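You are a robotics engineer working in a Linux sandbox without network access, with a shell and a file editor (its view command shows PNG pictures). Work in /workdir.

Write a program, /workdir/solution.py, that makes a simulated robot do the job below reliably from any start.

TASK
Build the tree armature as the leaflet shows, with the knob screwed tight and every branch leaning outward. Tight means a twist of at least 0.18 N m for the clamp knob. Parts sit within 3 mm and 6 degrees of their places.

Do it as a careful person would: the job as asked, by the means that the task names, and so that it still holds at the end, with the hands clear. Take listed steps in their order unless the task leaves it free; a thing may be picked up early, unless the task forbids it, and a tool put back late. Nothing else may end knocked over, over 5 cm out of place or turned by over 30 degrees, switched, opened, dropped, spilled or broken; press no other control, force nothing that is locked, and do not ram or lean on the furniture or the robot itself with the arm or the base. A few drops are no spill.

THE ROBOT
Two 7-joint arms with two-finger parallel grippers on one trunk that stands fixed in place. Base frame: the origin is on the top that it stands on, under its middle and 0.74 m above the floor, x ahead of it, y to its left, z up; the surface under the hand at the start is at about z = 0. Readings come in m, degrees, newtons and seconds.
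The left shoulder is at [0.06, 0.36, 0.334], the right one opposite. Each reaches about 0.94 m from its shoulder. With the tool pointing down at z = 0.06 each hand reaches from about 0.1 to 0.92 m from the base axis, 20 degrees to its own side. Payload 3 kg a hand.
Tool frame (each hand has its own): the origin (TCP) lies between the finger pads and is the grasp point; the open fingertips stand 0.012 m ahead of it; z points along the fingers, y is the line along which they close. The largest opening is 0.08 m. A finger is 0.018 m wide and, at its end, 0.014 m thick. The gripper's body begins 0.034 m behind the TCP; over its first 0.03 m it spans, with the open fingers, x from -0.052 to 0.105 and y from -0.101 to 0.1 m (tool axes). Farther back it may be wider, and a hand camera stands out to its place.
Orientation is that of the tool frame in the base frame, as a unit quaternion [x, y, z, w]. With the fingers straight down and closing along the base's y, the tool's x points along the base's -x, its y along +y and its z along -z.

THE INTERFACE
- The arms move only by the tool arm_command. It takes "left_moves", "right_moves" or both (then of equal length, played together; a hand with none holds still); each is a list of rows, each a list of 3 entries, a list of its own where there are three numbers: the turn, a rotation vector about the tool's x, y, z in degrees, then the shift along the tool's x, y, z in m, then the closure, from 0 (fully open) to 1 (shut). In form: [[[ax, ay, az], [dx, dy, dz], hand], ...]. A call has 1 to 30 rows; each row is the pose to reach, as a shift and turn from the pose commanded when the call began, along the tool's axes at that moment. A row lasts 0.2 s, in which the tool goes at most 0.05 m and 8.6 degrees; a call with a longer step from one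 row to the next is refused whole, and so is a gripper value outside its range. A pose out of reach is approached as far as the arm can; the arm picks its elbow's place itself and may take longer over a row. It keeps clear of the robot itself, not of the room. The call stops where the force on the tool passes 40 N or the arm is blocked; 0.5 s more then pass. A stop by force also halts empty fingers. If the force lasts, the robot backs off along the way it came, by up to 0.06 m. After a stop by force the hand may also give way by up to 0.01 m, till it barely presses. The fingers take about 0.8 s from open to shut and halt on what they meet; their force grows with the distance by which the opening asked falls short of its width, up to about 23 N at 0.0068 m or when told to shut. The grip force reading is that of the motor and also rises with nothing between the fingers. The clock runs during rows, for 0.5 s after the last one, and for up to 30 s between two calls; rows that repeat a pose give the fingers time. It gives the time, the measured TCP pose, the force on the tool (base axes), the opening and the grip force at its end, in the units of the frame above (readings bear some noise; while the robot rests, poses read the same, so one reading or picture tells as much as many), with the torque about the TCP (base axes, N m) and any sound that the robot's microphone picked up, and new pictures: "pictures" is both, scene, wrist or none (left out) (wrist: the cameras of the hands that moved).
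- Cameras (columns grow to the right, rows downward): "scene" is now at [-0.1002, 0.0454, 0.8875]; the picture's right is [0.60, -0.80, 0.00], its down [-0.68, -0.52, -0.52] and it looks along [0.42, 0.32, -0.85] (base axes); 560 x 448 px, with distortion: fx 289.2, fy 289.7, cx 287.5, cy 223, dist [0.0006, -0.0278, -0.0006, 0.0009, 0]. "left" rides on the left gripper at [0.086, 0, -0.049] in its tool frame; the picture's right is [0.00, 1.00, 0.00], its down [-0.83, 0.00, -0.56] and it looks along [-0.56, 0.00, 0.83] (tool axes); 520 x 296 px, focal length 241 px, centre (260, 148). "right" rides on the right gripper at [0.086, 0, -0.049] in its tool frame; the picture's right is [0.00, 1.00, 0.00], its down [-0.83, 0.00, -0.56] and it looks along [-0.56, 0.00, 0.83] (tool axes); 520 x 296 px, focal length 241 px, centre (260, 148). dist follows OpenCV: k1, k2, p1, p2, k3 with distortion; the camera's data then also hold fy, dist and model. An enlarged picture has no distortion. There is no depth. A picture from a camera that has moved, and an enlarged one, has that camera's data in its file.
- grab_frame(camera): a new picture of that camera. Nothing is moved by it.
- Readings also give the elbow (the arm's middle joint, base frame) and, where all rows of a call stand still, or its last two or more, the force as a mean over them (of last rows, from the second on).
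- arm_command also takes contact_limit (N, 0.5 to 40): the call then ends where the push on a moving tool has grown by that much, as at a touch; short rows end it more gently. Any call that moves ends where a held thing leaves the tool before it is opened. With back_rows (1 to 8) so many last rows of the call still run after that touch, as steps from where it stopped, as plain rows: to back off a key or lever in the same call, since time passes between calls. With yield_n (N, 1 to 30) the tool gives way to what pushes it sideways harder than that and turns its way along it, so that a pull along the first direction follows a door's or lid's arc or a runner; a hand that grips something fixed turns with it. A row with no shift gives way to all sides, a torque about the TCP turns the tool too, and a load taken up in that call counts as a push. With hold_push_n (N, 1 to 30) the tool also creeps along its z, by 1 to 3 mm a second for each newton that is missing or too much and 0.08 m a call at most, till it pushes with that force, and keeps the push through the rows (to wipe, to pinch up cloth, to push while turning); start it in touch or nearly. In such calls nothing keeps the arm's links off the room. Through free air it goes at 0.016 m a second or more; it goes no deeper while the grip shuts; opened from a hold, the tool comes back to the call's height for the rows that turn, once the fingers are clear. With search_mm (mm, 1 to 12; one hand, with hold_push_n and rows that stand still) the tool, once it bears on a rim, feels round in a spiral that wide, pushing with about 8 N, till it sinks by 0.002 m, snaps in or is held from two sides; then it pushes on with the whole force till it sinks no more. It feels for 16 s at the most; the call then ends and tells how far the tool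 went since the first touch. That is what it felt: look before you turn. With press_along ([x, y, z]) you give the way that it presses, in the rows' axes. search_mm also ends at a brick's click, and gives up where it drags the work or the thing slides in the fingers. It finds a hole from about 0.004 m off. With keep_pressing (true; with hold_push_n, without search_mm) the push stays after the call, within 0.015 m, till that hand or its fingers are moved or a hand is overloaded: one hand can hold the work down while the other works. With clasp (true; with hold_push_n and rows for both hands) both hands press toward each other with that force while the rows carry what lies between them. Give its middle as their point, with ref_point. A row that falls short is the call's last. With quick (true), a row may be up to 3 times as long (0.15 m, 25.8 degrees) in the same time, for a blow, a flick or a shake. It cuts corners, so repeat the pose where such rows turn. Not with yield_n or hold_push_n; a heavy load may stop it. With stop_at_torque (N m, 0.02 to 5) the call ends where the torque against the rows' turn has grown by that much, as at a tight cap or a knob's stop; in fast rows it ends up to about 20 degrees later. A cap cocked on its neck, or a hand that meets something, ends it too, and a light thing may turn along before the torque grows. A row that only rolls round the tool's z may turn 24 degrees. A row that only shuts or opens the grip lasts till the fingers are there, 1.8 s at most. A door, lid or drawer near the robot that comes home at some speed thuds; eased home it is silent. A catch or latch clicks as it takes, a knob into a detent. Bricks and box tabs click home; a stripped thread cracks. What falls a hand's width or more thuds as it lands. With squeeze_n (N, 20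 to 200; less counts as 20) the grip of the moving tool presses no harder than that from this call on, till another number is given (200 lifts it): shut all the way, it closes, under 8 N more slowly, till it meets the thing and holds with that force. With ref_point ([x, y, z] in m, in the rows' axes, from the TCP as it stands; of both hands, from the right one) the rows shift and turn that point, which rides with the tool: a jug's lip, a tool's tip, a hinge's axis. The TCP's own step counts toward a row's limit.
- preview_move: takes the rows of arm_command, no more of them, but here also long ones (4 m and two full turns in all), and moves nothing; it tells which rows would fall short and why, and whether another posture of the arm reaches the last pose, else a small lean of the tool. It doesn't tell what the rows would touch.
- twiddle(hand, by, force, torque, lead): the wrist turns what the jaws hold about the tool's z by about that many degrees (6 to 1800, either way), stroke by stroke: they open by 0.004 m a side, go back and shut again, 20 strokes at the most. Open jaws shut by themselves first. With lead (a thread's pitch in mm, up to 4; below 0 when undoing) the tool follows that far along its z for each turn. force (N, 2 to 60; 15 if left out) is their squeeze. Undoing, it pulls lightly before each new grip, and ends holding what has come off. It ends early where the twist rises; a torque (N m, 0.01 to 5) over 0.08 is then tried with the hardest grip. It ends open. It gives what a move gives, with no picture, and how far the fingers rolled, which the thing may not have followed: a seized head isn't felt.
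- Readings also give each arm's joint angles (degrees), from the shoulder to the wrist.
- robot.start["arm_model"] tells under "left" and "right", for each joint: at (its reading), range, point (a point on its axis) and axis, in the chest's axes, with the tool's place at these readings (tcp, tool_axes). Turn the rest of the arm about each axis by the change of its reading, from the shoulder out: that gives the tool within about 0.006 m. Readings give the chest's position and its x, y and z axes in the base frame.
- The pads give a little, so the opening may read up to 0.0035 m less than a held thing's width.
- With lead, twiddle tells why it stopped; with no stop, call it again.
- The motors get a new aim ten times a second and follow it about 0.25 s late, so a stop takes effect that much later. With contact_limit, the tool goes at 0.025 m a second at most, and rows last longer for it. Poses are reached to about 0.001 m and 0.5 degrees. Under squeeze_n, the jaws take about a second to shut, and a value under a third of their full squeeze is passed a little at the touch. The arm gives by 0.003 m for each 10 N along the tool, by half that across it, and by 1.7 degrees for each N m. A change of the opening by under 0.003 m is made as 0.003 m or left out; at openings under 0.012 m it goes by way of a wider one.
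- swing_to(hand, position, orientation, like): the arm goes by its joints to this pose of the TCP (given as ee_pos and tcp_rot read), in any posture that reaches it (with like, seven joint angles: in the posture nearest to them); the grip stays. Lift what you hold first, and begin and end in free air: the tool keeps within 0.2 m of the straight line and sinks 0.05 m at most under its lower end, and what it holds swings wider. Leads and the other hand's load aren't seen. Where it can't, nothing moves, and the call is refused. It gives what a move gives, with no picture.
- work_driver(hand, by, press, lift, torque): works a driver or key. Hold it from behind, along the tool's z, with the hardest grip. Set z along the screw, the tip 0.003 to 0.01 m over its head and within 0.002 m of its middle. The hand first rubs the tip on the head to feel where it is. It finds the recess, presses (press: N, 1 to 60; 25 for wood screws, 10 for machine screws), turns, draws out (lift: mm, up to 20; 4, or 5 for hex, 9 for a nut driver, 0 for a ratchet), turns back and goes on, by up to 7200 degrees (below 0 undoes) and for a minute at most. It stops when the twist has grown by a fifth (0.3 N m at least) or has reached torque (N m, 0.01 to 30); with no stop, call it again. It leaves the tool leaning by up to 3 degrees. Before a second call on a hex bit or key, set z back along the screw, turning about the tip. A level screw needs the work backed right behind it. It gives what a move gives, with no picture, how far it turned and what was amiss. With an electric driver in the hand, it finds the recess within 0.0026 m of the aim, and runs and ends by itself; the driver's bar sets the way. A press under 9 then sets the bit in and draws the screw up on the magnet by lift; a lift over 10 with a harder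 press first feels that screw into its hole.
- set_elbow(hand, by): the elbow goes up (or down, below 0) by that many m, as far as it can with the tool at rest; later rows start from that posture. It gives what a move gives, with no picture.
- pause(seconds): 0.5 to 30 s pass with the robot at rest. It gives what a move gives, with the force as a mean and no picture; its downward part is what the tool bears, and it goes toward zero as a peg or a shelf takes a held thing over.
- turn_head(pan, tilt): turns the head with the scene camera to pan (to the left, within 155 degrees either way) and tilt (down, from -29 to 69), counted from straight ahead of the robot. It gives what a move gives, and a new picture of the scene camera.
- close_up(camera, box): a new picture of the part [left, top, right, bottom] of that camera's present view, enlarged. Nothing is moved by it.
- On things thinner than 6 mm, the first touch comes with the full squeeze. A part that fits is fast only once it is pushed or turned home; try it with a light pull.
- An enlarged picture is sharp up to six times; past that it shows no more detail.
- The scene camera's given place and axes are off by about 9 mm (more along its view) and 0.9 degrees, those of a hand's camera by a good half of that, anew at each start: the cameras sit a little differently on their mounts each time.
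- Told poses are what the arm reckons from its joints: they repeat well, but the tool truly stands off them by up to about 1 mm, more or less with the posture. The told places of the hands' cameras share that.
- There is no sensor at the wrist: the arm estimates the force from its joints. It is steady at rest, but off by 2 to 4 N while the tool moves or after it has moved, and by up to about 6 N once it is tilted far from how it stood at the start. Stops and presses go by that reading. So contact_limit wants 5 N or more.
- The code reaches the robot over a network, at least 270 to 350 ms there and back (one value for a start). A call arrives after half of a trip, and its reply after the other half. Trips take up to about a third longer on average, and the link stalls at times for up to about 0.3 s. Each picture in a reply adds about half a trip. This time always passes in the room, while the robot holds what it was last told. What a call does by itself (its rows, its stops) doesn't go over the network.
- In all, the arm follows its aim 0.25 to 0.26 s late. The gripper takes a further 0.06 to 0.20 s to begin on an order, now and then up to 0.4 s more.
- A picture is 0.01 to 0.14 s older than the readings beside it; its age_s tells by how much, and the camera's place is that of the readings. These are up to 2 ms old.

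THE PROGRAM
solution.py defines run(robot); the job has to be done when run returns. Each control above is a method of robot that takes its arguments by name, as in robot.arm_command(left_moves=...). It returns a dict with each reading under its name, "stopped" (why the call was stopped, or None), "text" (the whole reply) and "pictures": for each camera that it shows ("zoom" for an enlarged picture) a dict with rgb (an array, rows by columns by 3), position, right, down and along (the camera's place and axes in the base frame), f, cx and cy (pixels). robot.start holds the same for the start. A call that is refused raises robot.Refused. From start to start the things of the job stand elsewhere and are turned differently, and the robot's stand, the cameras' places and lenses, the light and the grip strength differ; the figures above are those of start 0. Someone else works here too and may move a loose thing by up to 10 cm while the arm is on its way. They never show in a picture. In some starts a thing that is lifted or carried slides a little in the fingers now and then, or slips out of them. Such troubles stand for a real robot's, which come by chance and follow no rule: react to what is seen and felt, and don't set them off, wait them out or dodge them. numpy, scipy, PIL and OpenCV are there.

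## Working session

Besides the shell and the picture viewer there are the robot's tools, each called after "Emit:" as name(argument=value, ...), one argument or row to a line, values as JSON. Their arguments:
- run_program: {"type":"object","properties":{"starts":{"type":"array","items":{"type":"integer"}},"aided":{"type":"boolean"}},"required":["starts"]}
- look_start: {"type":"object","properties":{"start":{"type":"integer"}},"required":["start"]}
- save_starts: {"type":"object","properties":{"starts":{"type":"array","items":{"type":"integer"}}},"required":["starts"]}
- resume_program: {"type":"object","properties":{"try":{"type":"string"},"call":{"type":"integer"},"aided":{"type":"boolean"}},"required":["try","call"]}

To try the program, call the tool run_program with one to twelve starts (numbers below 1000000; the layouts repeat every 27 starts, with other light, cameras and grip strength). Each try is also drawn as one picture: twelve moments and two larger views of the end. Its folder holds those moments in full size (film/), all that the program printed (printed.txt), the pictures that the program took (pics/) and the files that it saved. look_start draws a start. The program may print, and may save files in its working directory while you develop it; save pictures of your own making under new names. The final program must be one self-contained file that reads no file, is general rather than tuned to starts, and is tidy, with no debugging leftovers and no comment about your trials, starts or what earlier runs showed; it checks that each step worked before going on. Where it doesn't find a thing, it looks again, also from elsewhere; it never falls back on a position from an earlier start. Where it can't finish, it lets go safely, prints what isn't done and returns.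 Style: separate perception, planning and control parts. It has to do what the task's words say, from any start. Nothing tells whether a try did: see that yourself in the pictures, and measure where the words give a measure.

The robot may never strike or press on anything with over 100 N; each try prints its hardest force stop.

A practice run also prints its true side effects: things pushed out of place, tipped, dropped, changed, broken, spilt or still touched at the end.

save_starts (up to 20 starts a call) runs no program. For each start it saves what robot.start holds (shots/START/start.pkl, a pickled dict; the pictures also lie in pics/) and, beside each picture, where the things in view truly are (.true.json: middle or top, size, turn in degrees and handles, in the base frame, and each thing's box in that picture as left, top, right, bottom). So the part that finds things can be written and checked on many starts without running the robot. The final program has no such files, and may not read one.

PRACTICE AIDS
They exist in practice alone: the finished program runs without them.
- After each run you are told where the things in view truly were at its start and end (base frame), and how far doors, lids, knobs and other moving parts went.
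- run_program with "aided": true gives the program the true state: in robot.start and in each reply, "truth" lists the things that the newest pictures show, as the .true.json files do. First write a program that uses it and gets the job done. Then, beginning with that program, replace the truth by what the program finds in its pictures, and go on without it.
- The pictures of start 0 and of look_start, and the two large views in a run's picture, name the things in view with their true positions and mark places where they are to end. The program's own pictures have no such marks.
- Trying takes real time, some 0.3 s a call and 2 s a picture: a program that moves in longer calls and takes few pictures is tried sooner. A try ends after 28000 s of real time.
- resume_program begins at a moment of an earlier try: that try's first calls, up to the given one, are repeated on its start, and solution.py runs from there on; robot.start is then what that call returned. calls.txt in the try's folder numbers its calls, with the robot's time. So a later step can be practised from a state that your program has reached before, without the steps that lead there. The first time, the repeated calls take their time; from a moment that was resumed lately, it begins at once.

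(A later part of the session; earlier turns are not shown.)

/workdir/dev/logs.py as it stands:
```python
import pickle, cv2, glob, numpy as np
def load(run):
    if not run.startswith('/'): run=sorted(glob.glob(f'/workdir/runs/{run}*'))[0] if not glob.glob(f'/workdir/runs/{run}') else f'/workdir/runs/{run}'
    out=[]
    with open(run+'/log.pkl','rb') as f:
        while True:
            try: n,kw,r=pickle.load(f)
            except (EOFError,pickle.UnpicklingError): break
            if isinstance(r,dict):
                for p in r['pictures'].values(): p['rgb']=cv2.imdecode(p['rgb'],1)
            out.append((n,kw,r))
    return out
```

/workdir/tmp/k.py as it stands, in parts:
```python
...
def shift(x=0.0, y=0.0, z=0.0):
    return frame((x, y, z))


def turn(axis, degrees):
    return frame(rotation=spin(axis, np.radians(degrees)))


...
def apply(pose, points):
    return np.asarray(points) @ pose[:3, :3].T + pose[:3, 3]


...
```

```bash
cd /workdir; python3 - <<'E'
import sys; sys.path.insert(0,'dev')
from logs import *
np.set_printoptions(precision=1,suppress=True,linewidth=200)
L=load('012_start27')
for n,kw,r in L:
    if n=='swing_to': print(kw['hand'],np.array(kw['like']), r if isinstance(r,str) else (r[kw['hand']+'_joint angles'],r['clock']))
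print([ (k,v) for k,v in L[4][2].items() if k not in('pictures','truth')], {k:v for k,v in L[4][2]['pictures']['zoom'].items() if k!='rgb'})
ims=[r['pictures']['zoom']['rgb'] for n,kw,r in L if n=='close_up']; print([i.shape for i in ims])
ims=[cv2.resize(i,(520,296)) for i in ims]+[ims[0]*0]
cv2.imwrite('tmp/m.png',np.vstack([np.hstack(ims[i:i+3]) for i in(0,3,6)])[:,:,::-1])
E
```

```text
right [ 60.6  -6.3  -8.2 127.7  -1.   58.5 -37. ] ([52.1, -6.2, 0.2, 127.6, -0.2, 58.6, -37.7], 4.2)
right [ 60.6  -6.3  -8.1 127.7  -1.   58.5  53. ] ([53.1, -6.2, -0.8, 127.6, -0.2, 58.6, 52.3], 9.0)
right [-43.1 -61.8  74.1 122.7  58.1  87.1 101. ] it found no way there; nothing moved
right [  60.6   -6.3   -8.1  127.7   -1.    58.5 -127. ] ([57.7, -6.3, -5.3, 127.8, -0.9, 58.4, -127.2], 16.3)
left [ -10.5  -35.7   -1.2  154.4   -0.8   61.3 -101. ] ([-10.4, -35.7, -1.1, 154.4, -0.9, 61.2, -101.1], 20.9)
left [-14.2 -35.7   2.4 154.4   1.6  61.4 -13. ] ([-13.8, -35.8, 2.1, 154.4, 1.3, 61.2, -12.8], 25.8)
left [-14.2 -35.7   2.4 154.3   1.6  61.4  77. ] ([-15.1, -35.8, 3.3, 154.4, 2.0, 61.2, 76.6], 31.1)
left [  -3.   -36.    -8.2  154.3   -5.5   61.6 -187. ] ([-0.9, -36.2, -10.2, 154.3, -6.6, 61.7, -186.1], 40.0)
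[('stopped', None), ('text', '1.00 times; it has an f, cx and cy of its own'), ('1.00 times; it has an f, cx and cy of its own', '')] {'position': array([ 0.4, -0. ,  0.4]), 'right': array([-1.,  0., -0.]), 'down': array([-0. ,  0.8,  0.6]), 'along': array([ 0. ,  0.6, -0.8]), 'f': 241.2, 'cx': 260.0, 'cy': 148.0, 'age_s': 0.024}
[(296, 520, 3), (296, 520, 3), (296, 520, 3), (296, 520, 3), (296, 520, 3), (296, 520, 3), (296, 520, 3), (296, 520, 3)]
```

View /workdir/tmp/m.png

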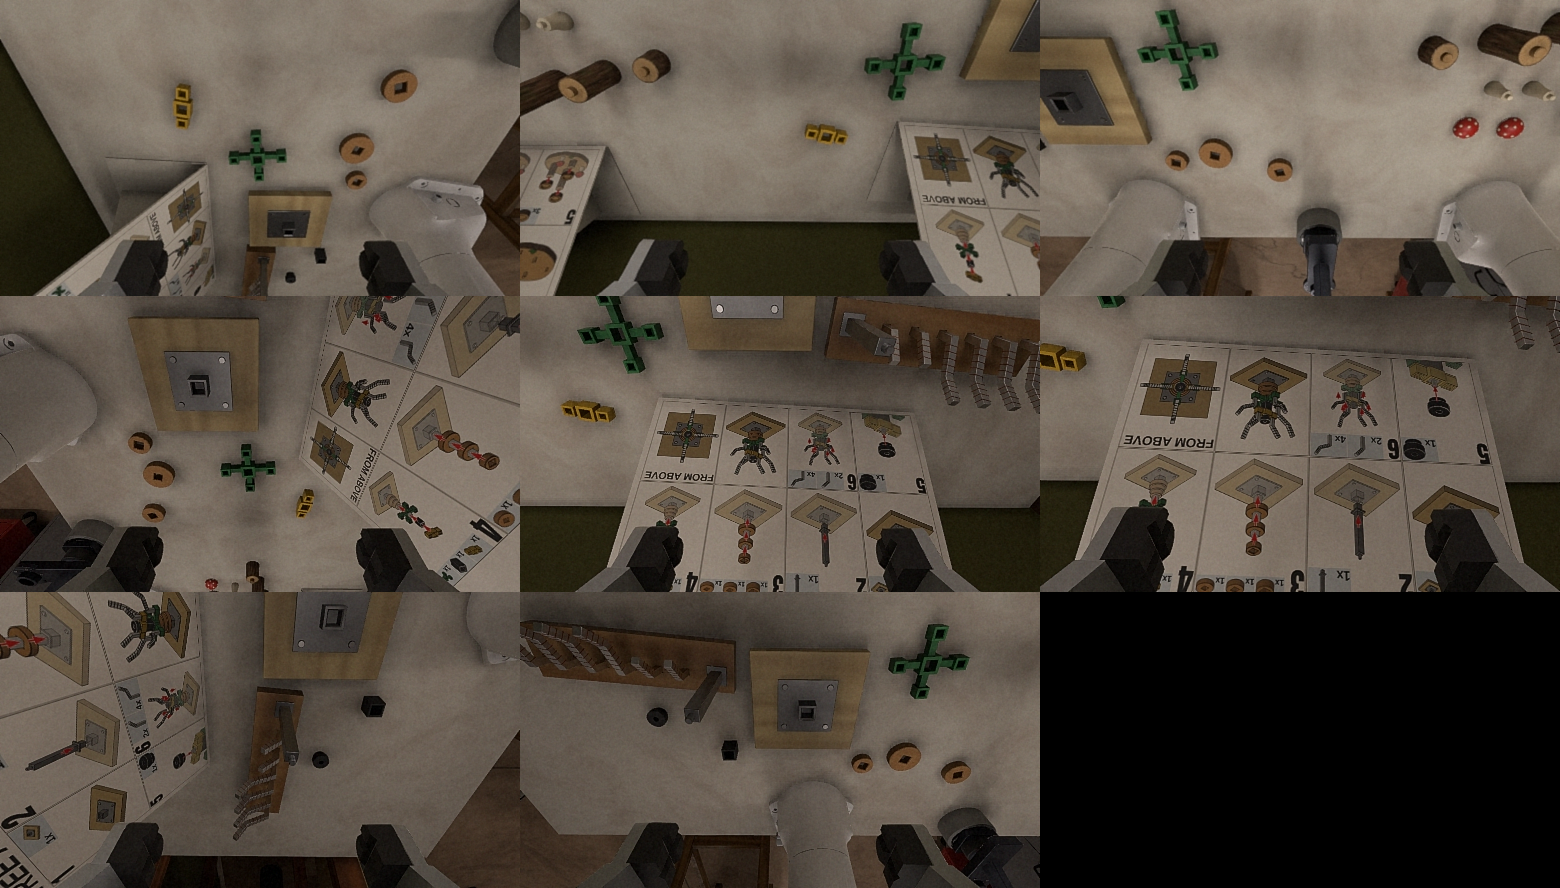

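```bash
cd /workdir; cat >> dev/logs.py <<'E'
def truth(L,upto=None):
    T={}
    for n,kw,r in L[:upto]:
        if isinstance(r,dict) and r.get('truth'):
            seen={}
            for t in r['truth']: seen.setdefault(t['name'],[]).append(t)
            for k,v in seen.items():
                if len(v)>=len(T.get(k,[])): T[k]=v
    return T
E
python3 - <<'E'
import sys; sys.path.insert(0,'dev'); sys.path.insert(0,'tmp')
from logs import *
from k import *
from scipy.optimize import minimize
def rect(p,T,lean_,s=1.0,foot=96.5):
    u,v=np.meshgrid(np.arange(-225,225,s),np.arange(315,-15,-s))
    P=np.stack([u,-foot+v*np.sin(np.radians(lean_)),v*np.cos(np.radians(lean_))],-1)
    W=apply(T,P.reshape(-1,3)); R=np.c_[p['right'],p['down'],p['along']]
    C=(W-1000*np.array(p['position']))@R
    uv=(C[:,:2]/C[:,2:]*p['f']+[p['cx']-.5,p['cy']-.5]).reshape(*u.shape,2).astype(np.float32)
    return cv2.remap(p['rgb'],uv[...,0],uv[...,1],cv2.INTER_CUBIC)
out=[]
for s in(27,28,29,31,32,33,34,36,38,39):
    L=load(f'012_start{s}'); T=truth(L); t=T['armature leaflet'][0]
    P=shift(t['centre'][0]*1000,t['centre'][1]*1000)@turn(Z,t['yaw'])
    ims=[r['pictures']['zoom'] for n,kw,r in L if n=='close_up']
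    if s==27: print(t, list(T)); out+=[rect(ims[i],P,27) for i in(3,6)]
    a=rect(ims[4],P,27); b=rect(ims[3],P,27); out.append(b if s not in(27,32,39) else a)
    if s==27: print([ (k,v[0]['centre'],v[0]['size'],v[0]['yaw']) for k,v in T.items() if any(w in k for w in('log','leaflet','slice','mush','cap','stem'))])
cv2.imwrite('tmp/m.png',np.uint8(255*(np.vstack([np.hstack(out[i:i+4]) for i in(0,4,8)])[:,:,::-1]/255.)**0.7))
E
```

```text
{'name': 'armature leaflet', 'centre': [0.582, 0.438, 0.133], 'size': [0.42, 0.193, 0.265], 'yaw': -94.0, 'tilt': 0, 'foot_top_z': [0.0, 0.265]} ['armature board', 'square post', 'large cork ring', 'medium cork ring', 'small cork ring', 'four-way hub', 'two-way hub', 'long branch', 'short branch', 'clamp knob', 'armature leaflet', 'branch holder', 'short log', 'spacer']
[('armature leaflet', [0.582, 0.438, 0.133], [0.42, 0.193, 0.265], -94.0), ('short log', [0.38, -0.145, 0.025], [0.037, 0.035, 0.049], -100.0)]
```

View /workdir/tmp/m.png

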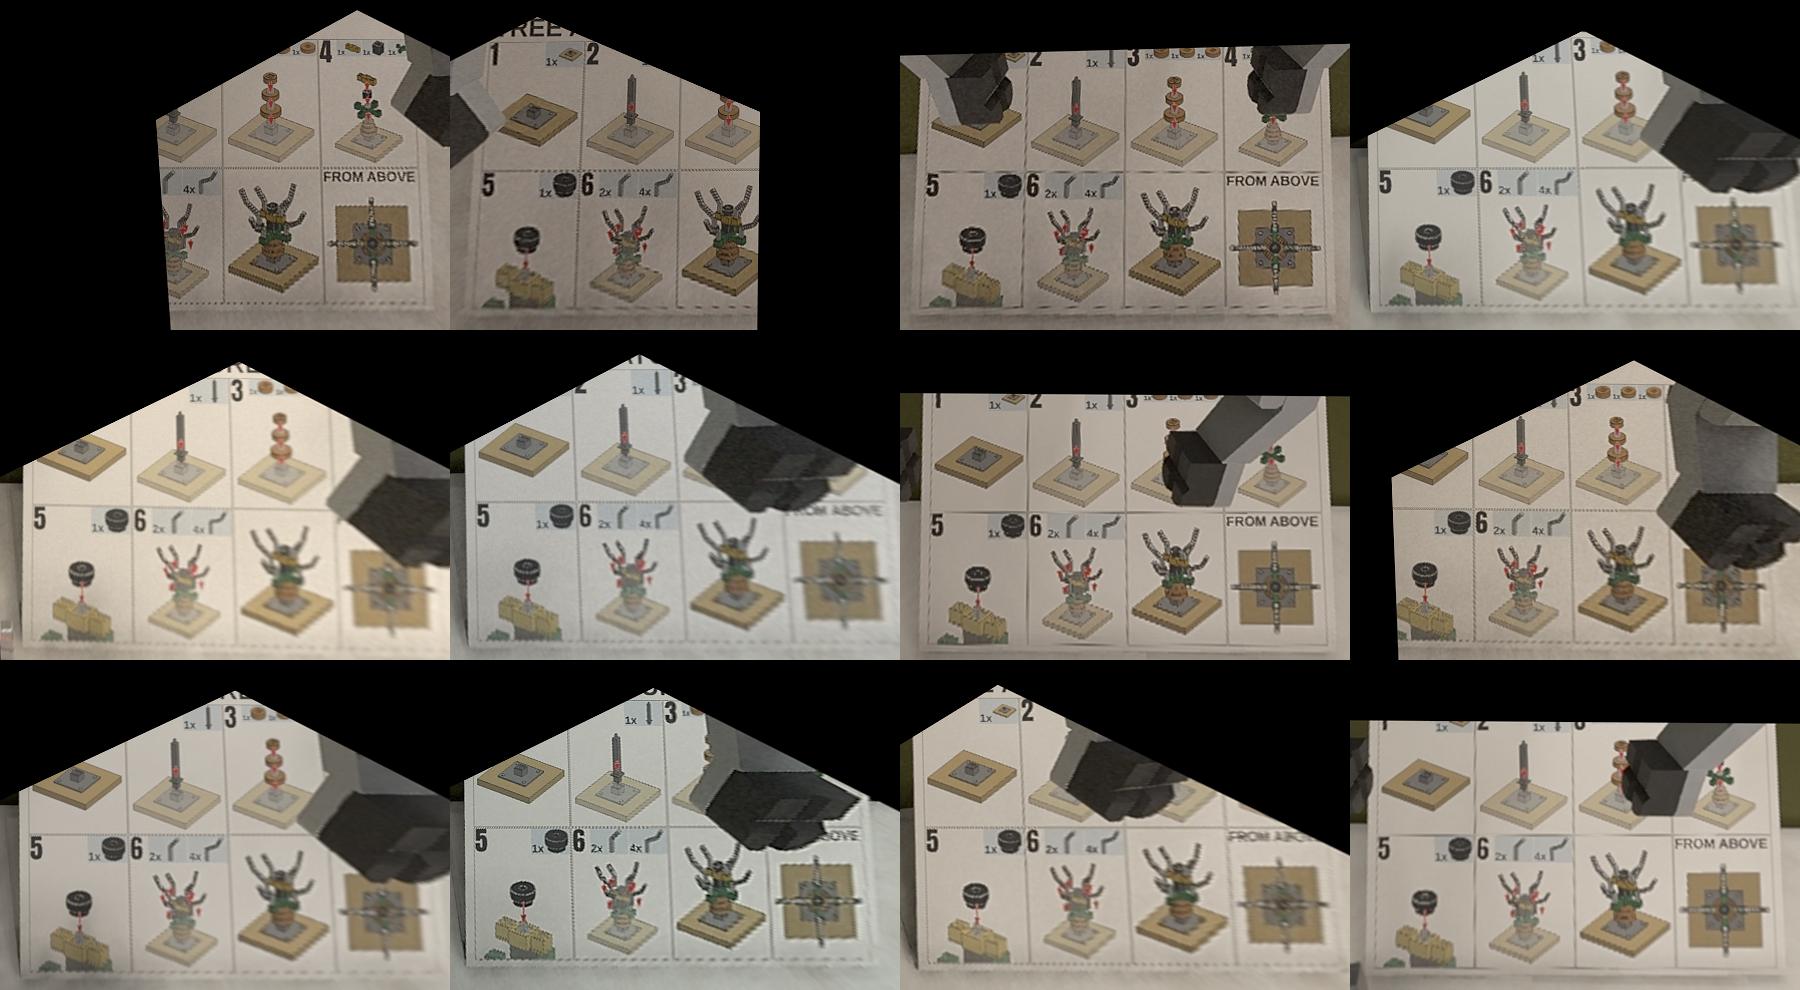

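```bash
cd /workdir; python3 - <<'E'
import sys; sys.path.insert(0,'dev'); sys.path.insert(0,'tmp')
from logs import *
from k import *
np.set_printoptions(precision=2,suppress=True,linewidth=200)
def proj(p,W):
    C=(np.atleast_2d(W)-1000*np.array(p['position']))@np.c_[p['right'],p['down'],p['along']]
    return C[:,:2]/C[:,2:]*p['f']+[p['cx']-.5,p['cy']-.5],C[:,2]
pts={'armature board':[(65,0,20),(-65,0,20),(0,65,20),(0,-65,20)],'large cork ring':[(19,0,16),(-19,0,16),(0,19,16),(0,-19,16)],'four-way hub':[(22,0,13),(-22,0,13),(0,22,13),(0,-22,13),(36,0,20),(-36,0,20)],'two-way hub':[(11,0,20),(-11,0,20),(0,11,18),(0,-11,18),(19,0,16)],'branch holder':[(u,-27,22) for u in(-120,-60,0,60,90)],'clamp knob':[(8,0,18),(-8,0,18),(0,8,18)],'spacer':[(0,0,15),(5,5,20),(-5,-5,20)],'square post':[(0,0,z) for z in(60,80,100,120)]}
res={k:[] for k in pts}; res['table']=[]
for s in(27,28,29,31,32,33,34,36,38,39):
    L=load(f'012_start{s}'); T=truth(L)
    V=[(kw['camera'],r['pictures']['zoom']) for n,kw,r in L if n=='close_up' and kw['box'][0]==0]
    line=f'{s}'
    for h in('left','right'):
        vs=[p for c,p in V if c==h]
        ref=np.median(np.concatenate([p['rgb'][:200].reshape(-1,3) for p in vs]),0)
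        g=np.log(vs[0]['rgb'].astype(float)+8)[:200]; noise=np.median(np.abs(g-cv2.GaussianBlur(g,(0,0),1)))*1.48
        line+=f' {h} {ref} {[int(np.median(p["rgb"][:200])) for p in vs]} n={noise:.3f}'
        for p in vs:
            im=cv2.GaussianBlur(np.log(p['rgb'].astype(np.float32)+8)-np.log(ref+8),(0,0),0.7)
            for k,P in pts.items():
                t=T[k][0]; uv,z=proj(p,apply(shift(t['centre'][0]*1000,t['centre'][1]*1000)@turn(Z,t['yaw']),P))
                if (uv>2).all() and (uv[:,0]<517).all() and (uv[:,1]<230).all() and (z>0).all() and z.max()<480:
                    c=np.median(im[uv[:,1].round().astype(int),uv[:,0].round().astype(int)],0); res[k].append([c[1],c[0]-c[1],c[1]-c[2]])
            uv,z=proj(p,[(x,y,0) for x in(150,250,350,450) for y in(-110,)]+[(200,750,0),(250,700,0),(330,150,0)])
            for u,v in uv[(uv>2).all(1)&(uv[:,0]<517)&(uv[:,1]<230)&(z>0)]:
                c=im[int(v),int(u)]; res['table'].append([c[1],c[0]-c[1],c[1]-c[2]])
    print(line)
for k,v in res.items():
    v=np.array(v); print(k.ljust(16),len(v),*[f'{n} {np.percentile(v[:,i],[3,15,50,85,97])}' for i,n in enumerate(['G','R-G','G-B'])])
E
```

```text
27 left [96. 85. 75.] [89, 85, 84, 82] n=0.023 right [129. 117. 104.] [112, 109, 125] n=0.014
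28 left [109. 104.  93.] [115, 103, 97, 100] n=0.008 right [144. 136. 122.] [129, 135, 134] n=0.006
29 left [146. 132. 111.] [142, 129, 124, 136] n=0.013 right [194. 178. 157.] [171, 181, 170] n=0.009
31 left [111. 108. 100.] [119, 89, 110, 108] n=0.017 right [162. 141. 125.] [140, 139, 139] n=0.014
32 left [115. 104.  92.] [108, 97, 106, 101] n=0.009 right [137. 129. 115.] [133, 120, 124] n=0.007
33 left [120. 107.  91.] [116, 98, 107, 105] n=0.020 right [153. 142. 124.] [140, 144, 130] n=0.007
34 left [111. 103.  91.] [114, 101, 102, 97] n=0.008 right [151. 138. 124.] [133, 144, 135] n=0.007
36 left [105. 105.  95.] [113, 93, 106, 98] n=0.015 right [134. 130. 120.] [131, 128, 123] n=0.007
38 left [127. 115. 100.] [113, 115, 121, 105] n=0.012 right [158. 145. 125.] [151, 149, 129] n=0.012
39 left [120. 110.  98.] [115, 116, 107, 103] n=0.008 right [137. 134. 122.] [131, 138, 124] n=0.007
armature board   27 G [-0.24 -0.22 -0.03  0.1   0.12] R-G [0.07 0.08 0.09 0.09 0.11] G-B [0.18 0.18 0.2  0.24 0.25]
large cork ring  29 G [-0.53 -0.37 -0.31 -0.11 -0.01] R-G [0.15 0.22 0.24 0.25 0.25] G-B [0.2  0.29 0.32 0.35 0.36]
four-way hub     38 G [-0.75 -0.65 -0.44 -0.36 -0.27] R-G [-0.63 -0.58 -0.48 -0.33 -0.3 ] G-B [0.18 0.21 0.29 0.34 0.39]
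two-way hub      20 G [-0.93 -0.67 -0.34 -0.22 -0.05] R-G [0.03 0.13 0.19 0.23 0.24] G-B [0.38 0.57 0.82 1.06 1.33]
branch holder    26 G [-0.84 -0.78 -0.69 -0.58 -0.48] R-G [0.17 0.19 0.22 0.24 0.26] G-B [0.2  0.24 0.27 0.31 0.34]
clamp knob       30 G [-1.54 -1.37 -1.19 -0.88 -0.68] R-G [-0.07 -0.06 -0.04 -0.    0.01] G-B [-0.11 -0.09 -0.07 -0.01  0.02]
spacer           37 G [-2.47 -2.28 -1.67 -1.21 -1.1 ] R-G [-0.07 -0.04 -0.02  0.03  0.05] G-B [-0.13 -0.09 -0.04  0.    0.03]
square post      37 G [-1.01 -0.92 -0.7  -0.58 -0.36] R-G [0.01 0.01 0.03 0.11 0.14] G-B [-0.01  0.    0.02  0.12  0.14]
table            140 G [-0.13  0.    0.06  0.13  0.24] R-G [-0.03 -0.02 -0.01  0.    0.02] G-B [-0.03 -0.02 -0.01  0.    0.03]
```

```bash
cd /workdir; python3 - <<'E'
import sys; sys.path.insert(0,'dev'); sys.path.insert(0,'tmp')
from logs import *
from k import *
def rect(p,T,lean_,s=0.5,foot=96.5):
    u,v=np.meshgrid(np.arange(-225,225,s),np.arange(315,-15,-s))
    P=np.stack([u,-foot+v*np.sin(np.radians(lean_)),v*np.cos(np.radians(lean_))],-1)
    W=apply(T,P.reshape(-1,3)); R=np.c_[p['right'],p['down'],p['along']]
    C=(W-1000*np.array(p['position']))@R
    uv=(C[:,:2]/C[:,2:]*p['f']+[p['cx']-.5,p['cy']-.5]).reshape(*u.shape,2).astype(np.float32)
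    return cv2.remap(p['rgb'],uv[...,0],uv[...,1],cv2.INTER_CUBIC)
A=[]
for s in(27,28,29,31,32,33,34,36,38,39):
    L=load(f'012_start{s}'); T=truth(L); t=T['armature leaflet'][0]
    P=shift(t['centre'][0]*1000,t['centre'][1]*1000)@turn(Z,t['yaw'])
    ims=[r['pictures']['zoom'] for n,kw,r in L if n=='close_up']
    for i in(3,4,5):
        a=rect(ims[i],P,27).astype(np.float32); m=a.sum(2)>0; a/=np.percentile(a[m],80,axis=0); a[~m]=np.nan; A.append(a)
with np.errstate(all='ignore'): m=np.nan_to_num(np.nanmedian(A,0))
m=np.uint8(np.clip(m*230,0,255))[:,:,::-1].copy()
for u in range(-200,201,50): cv2.putText(m,str(u),(int((u+225)*2)-10,655),0,0.4,(0,0,255)); cv2.line(m,((u+225)*2,636),((u+225)*2,644),(0,0,255))
for v in range(0,301,50): cv2.putText(m,str(v),(10,int((315-v)*2)+4),0,0.4,(0,0,255)); cv2.line(m,(0,(315-v)*2),(8,(315-v)*2),(0,0,255))
cv2.imwrite('tmp/m.png',m)
E
```

```text
<stdin>:18: RuntimeWarning: All-NaN slice encountered
```

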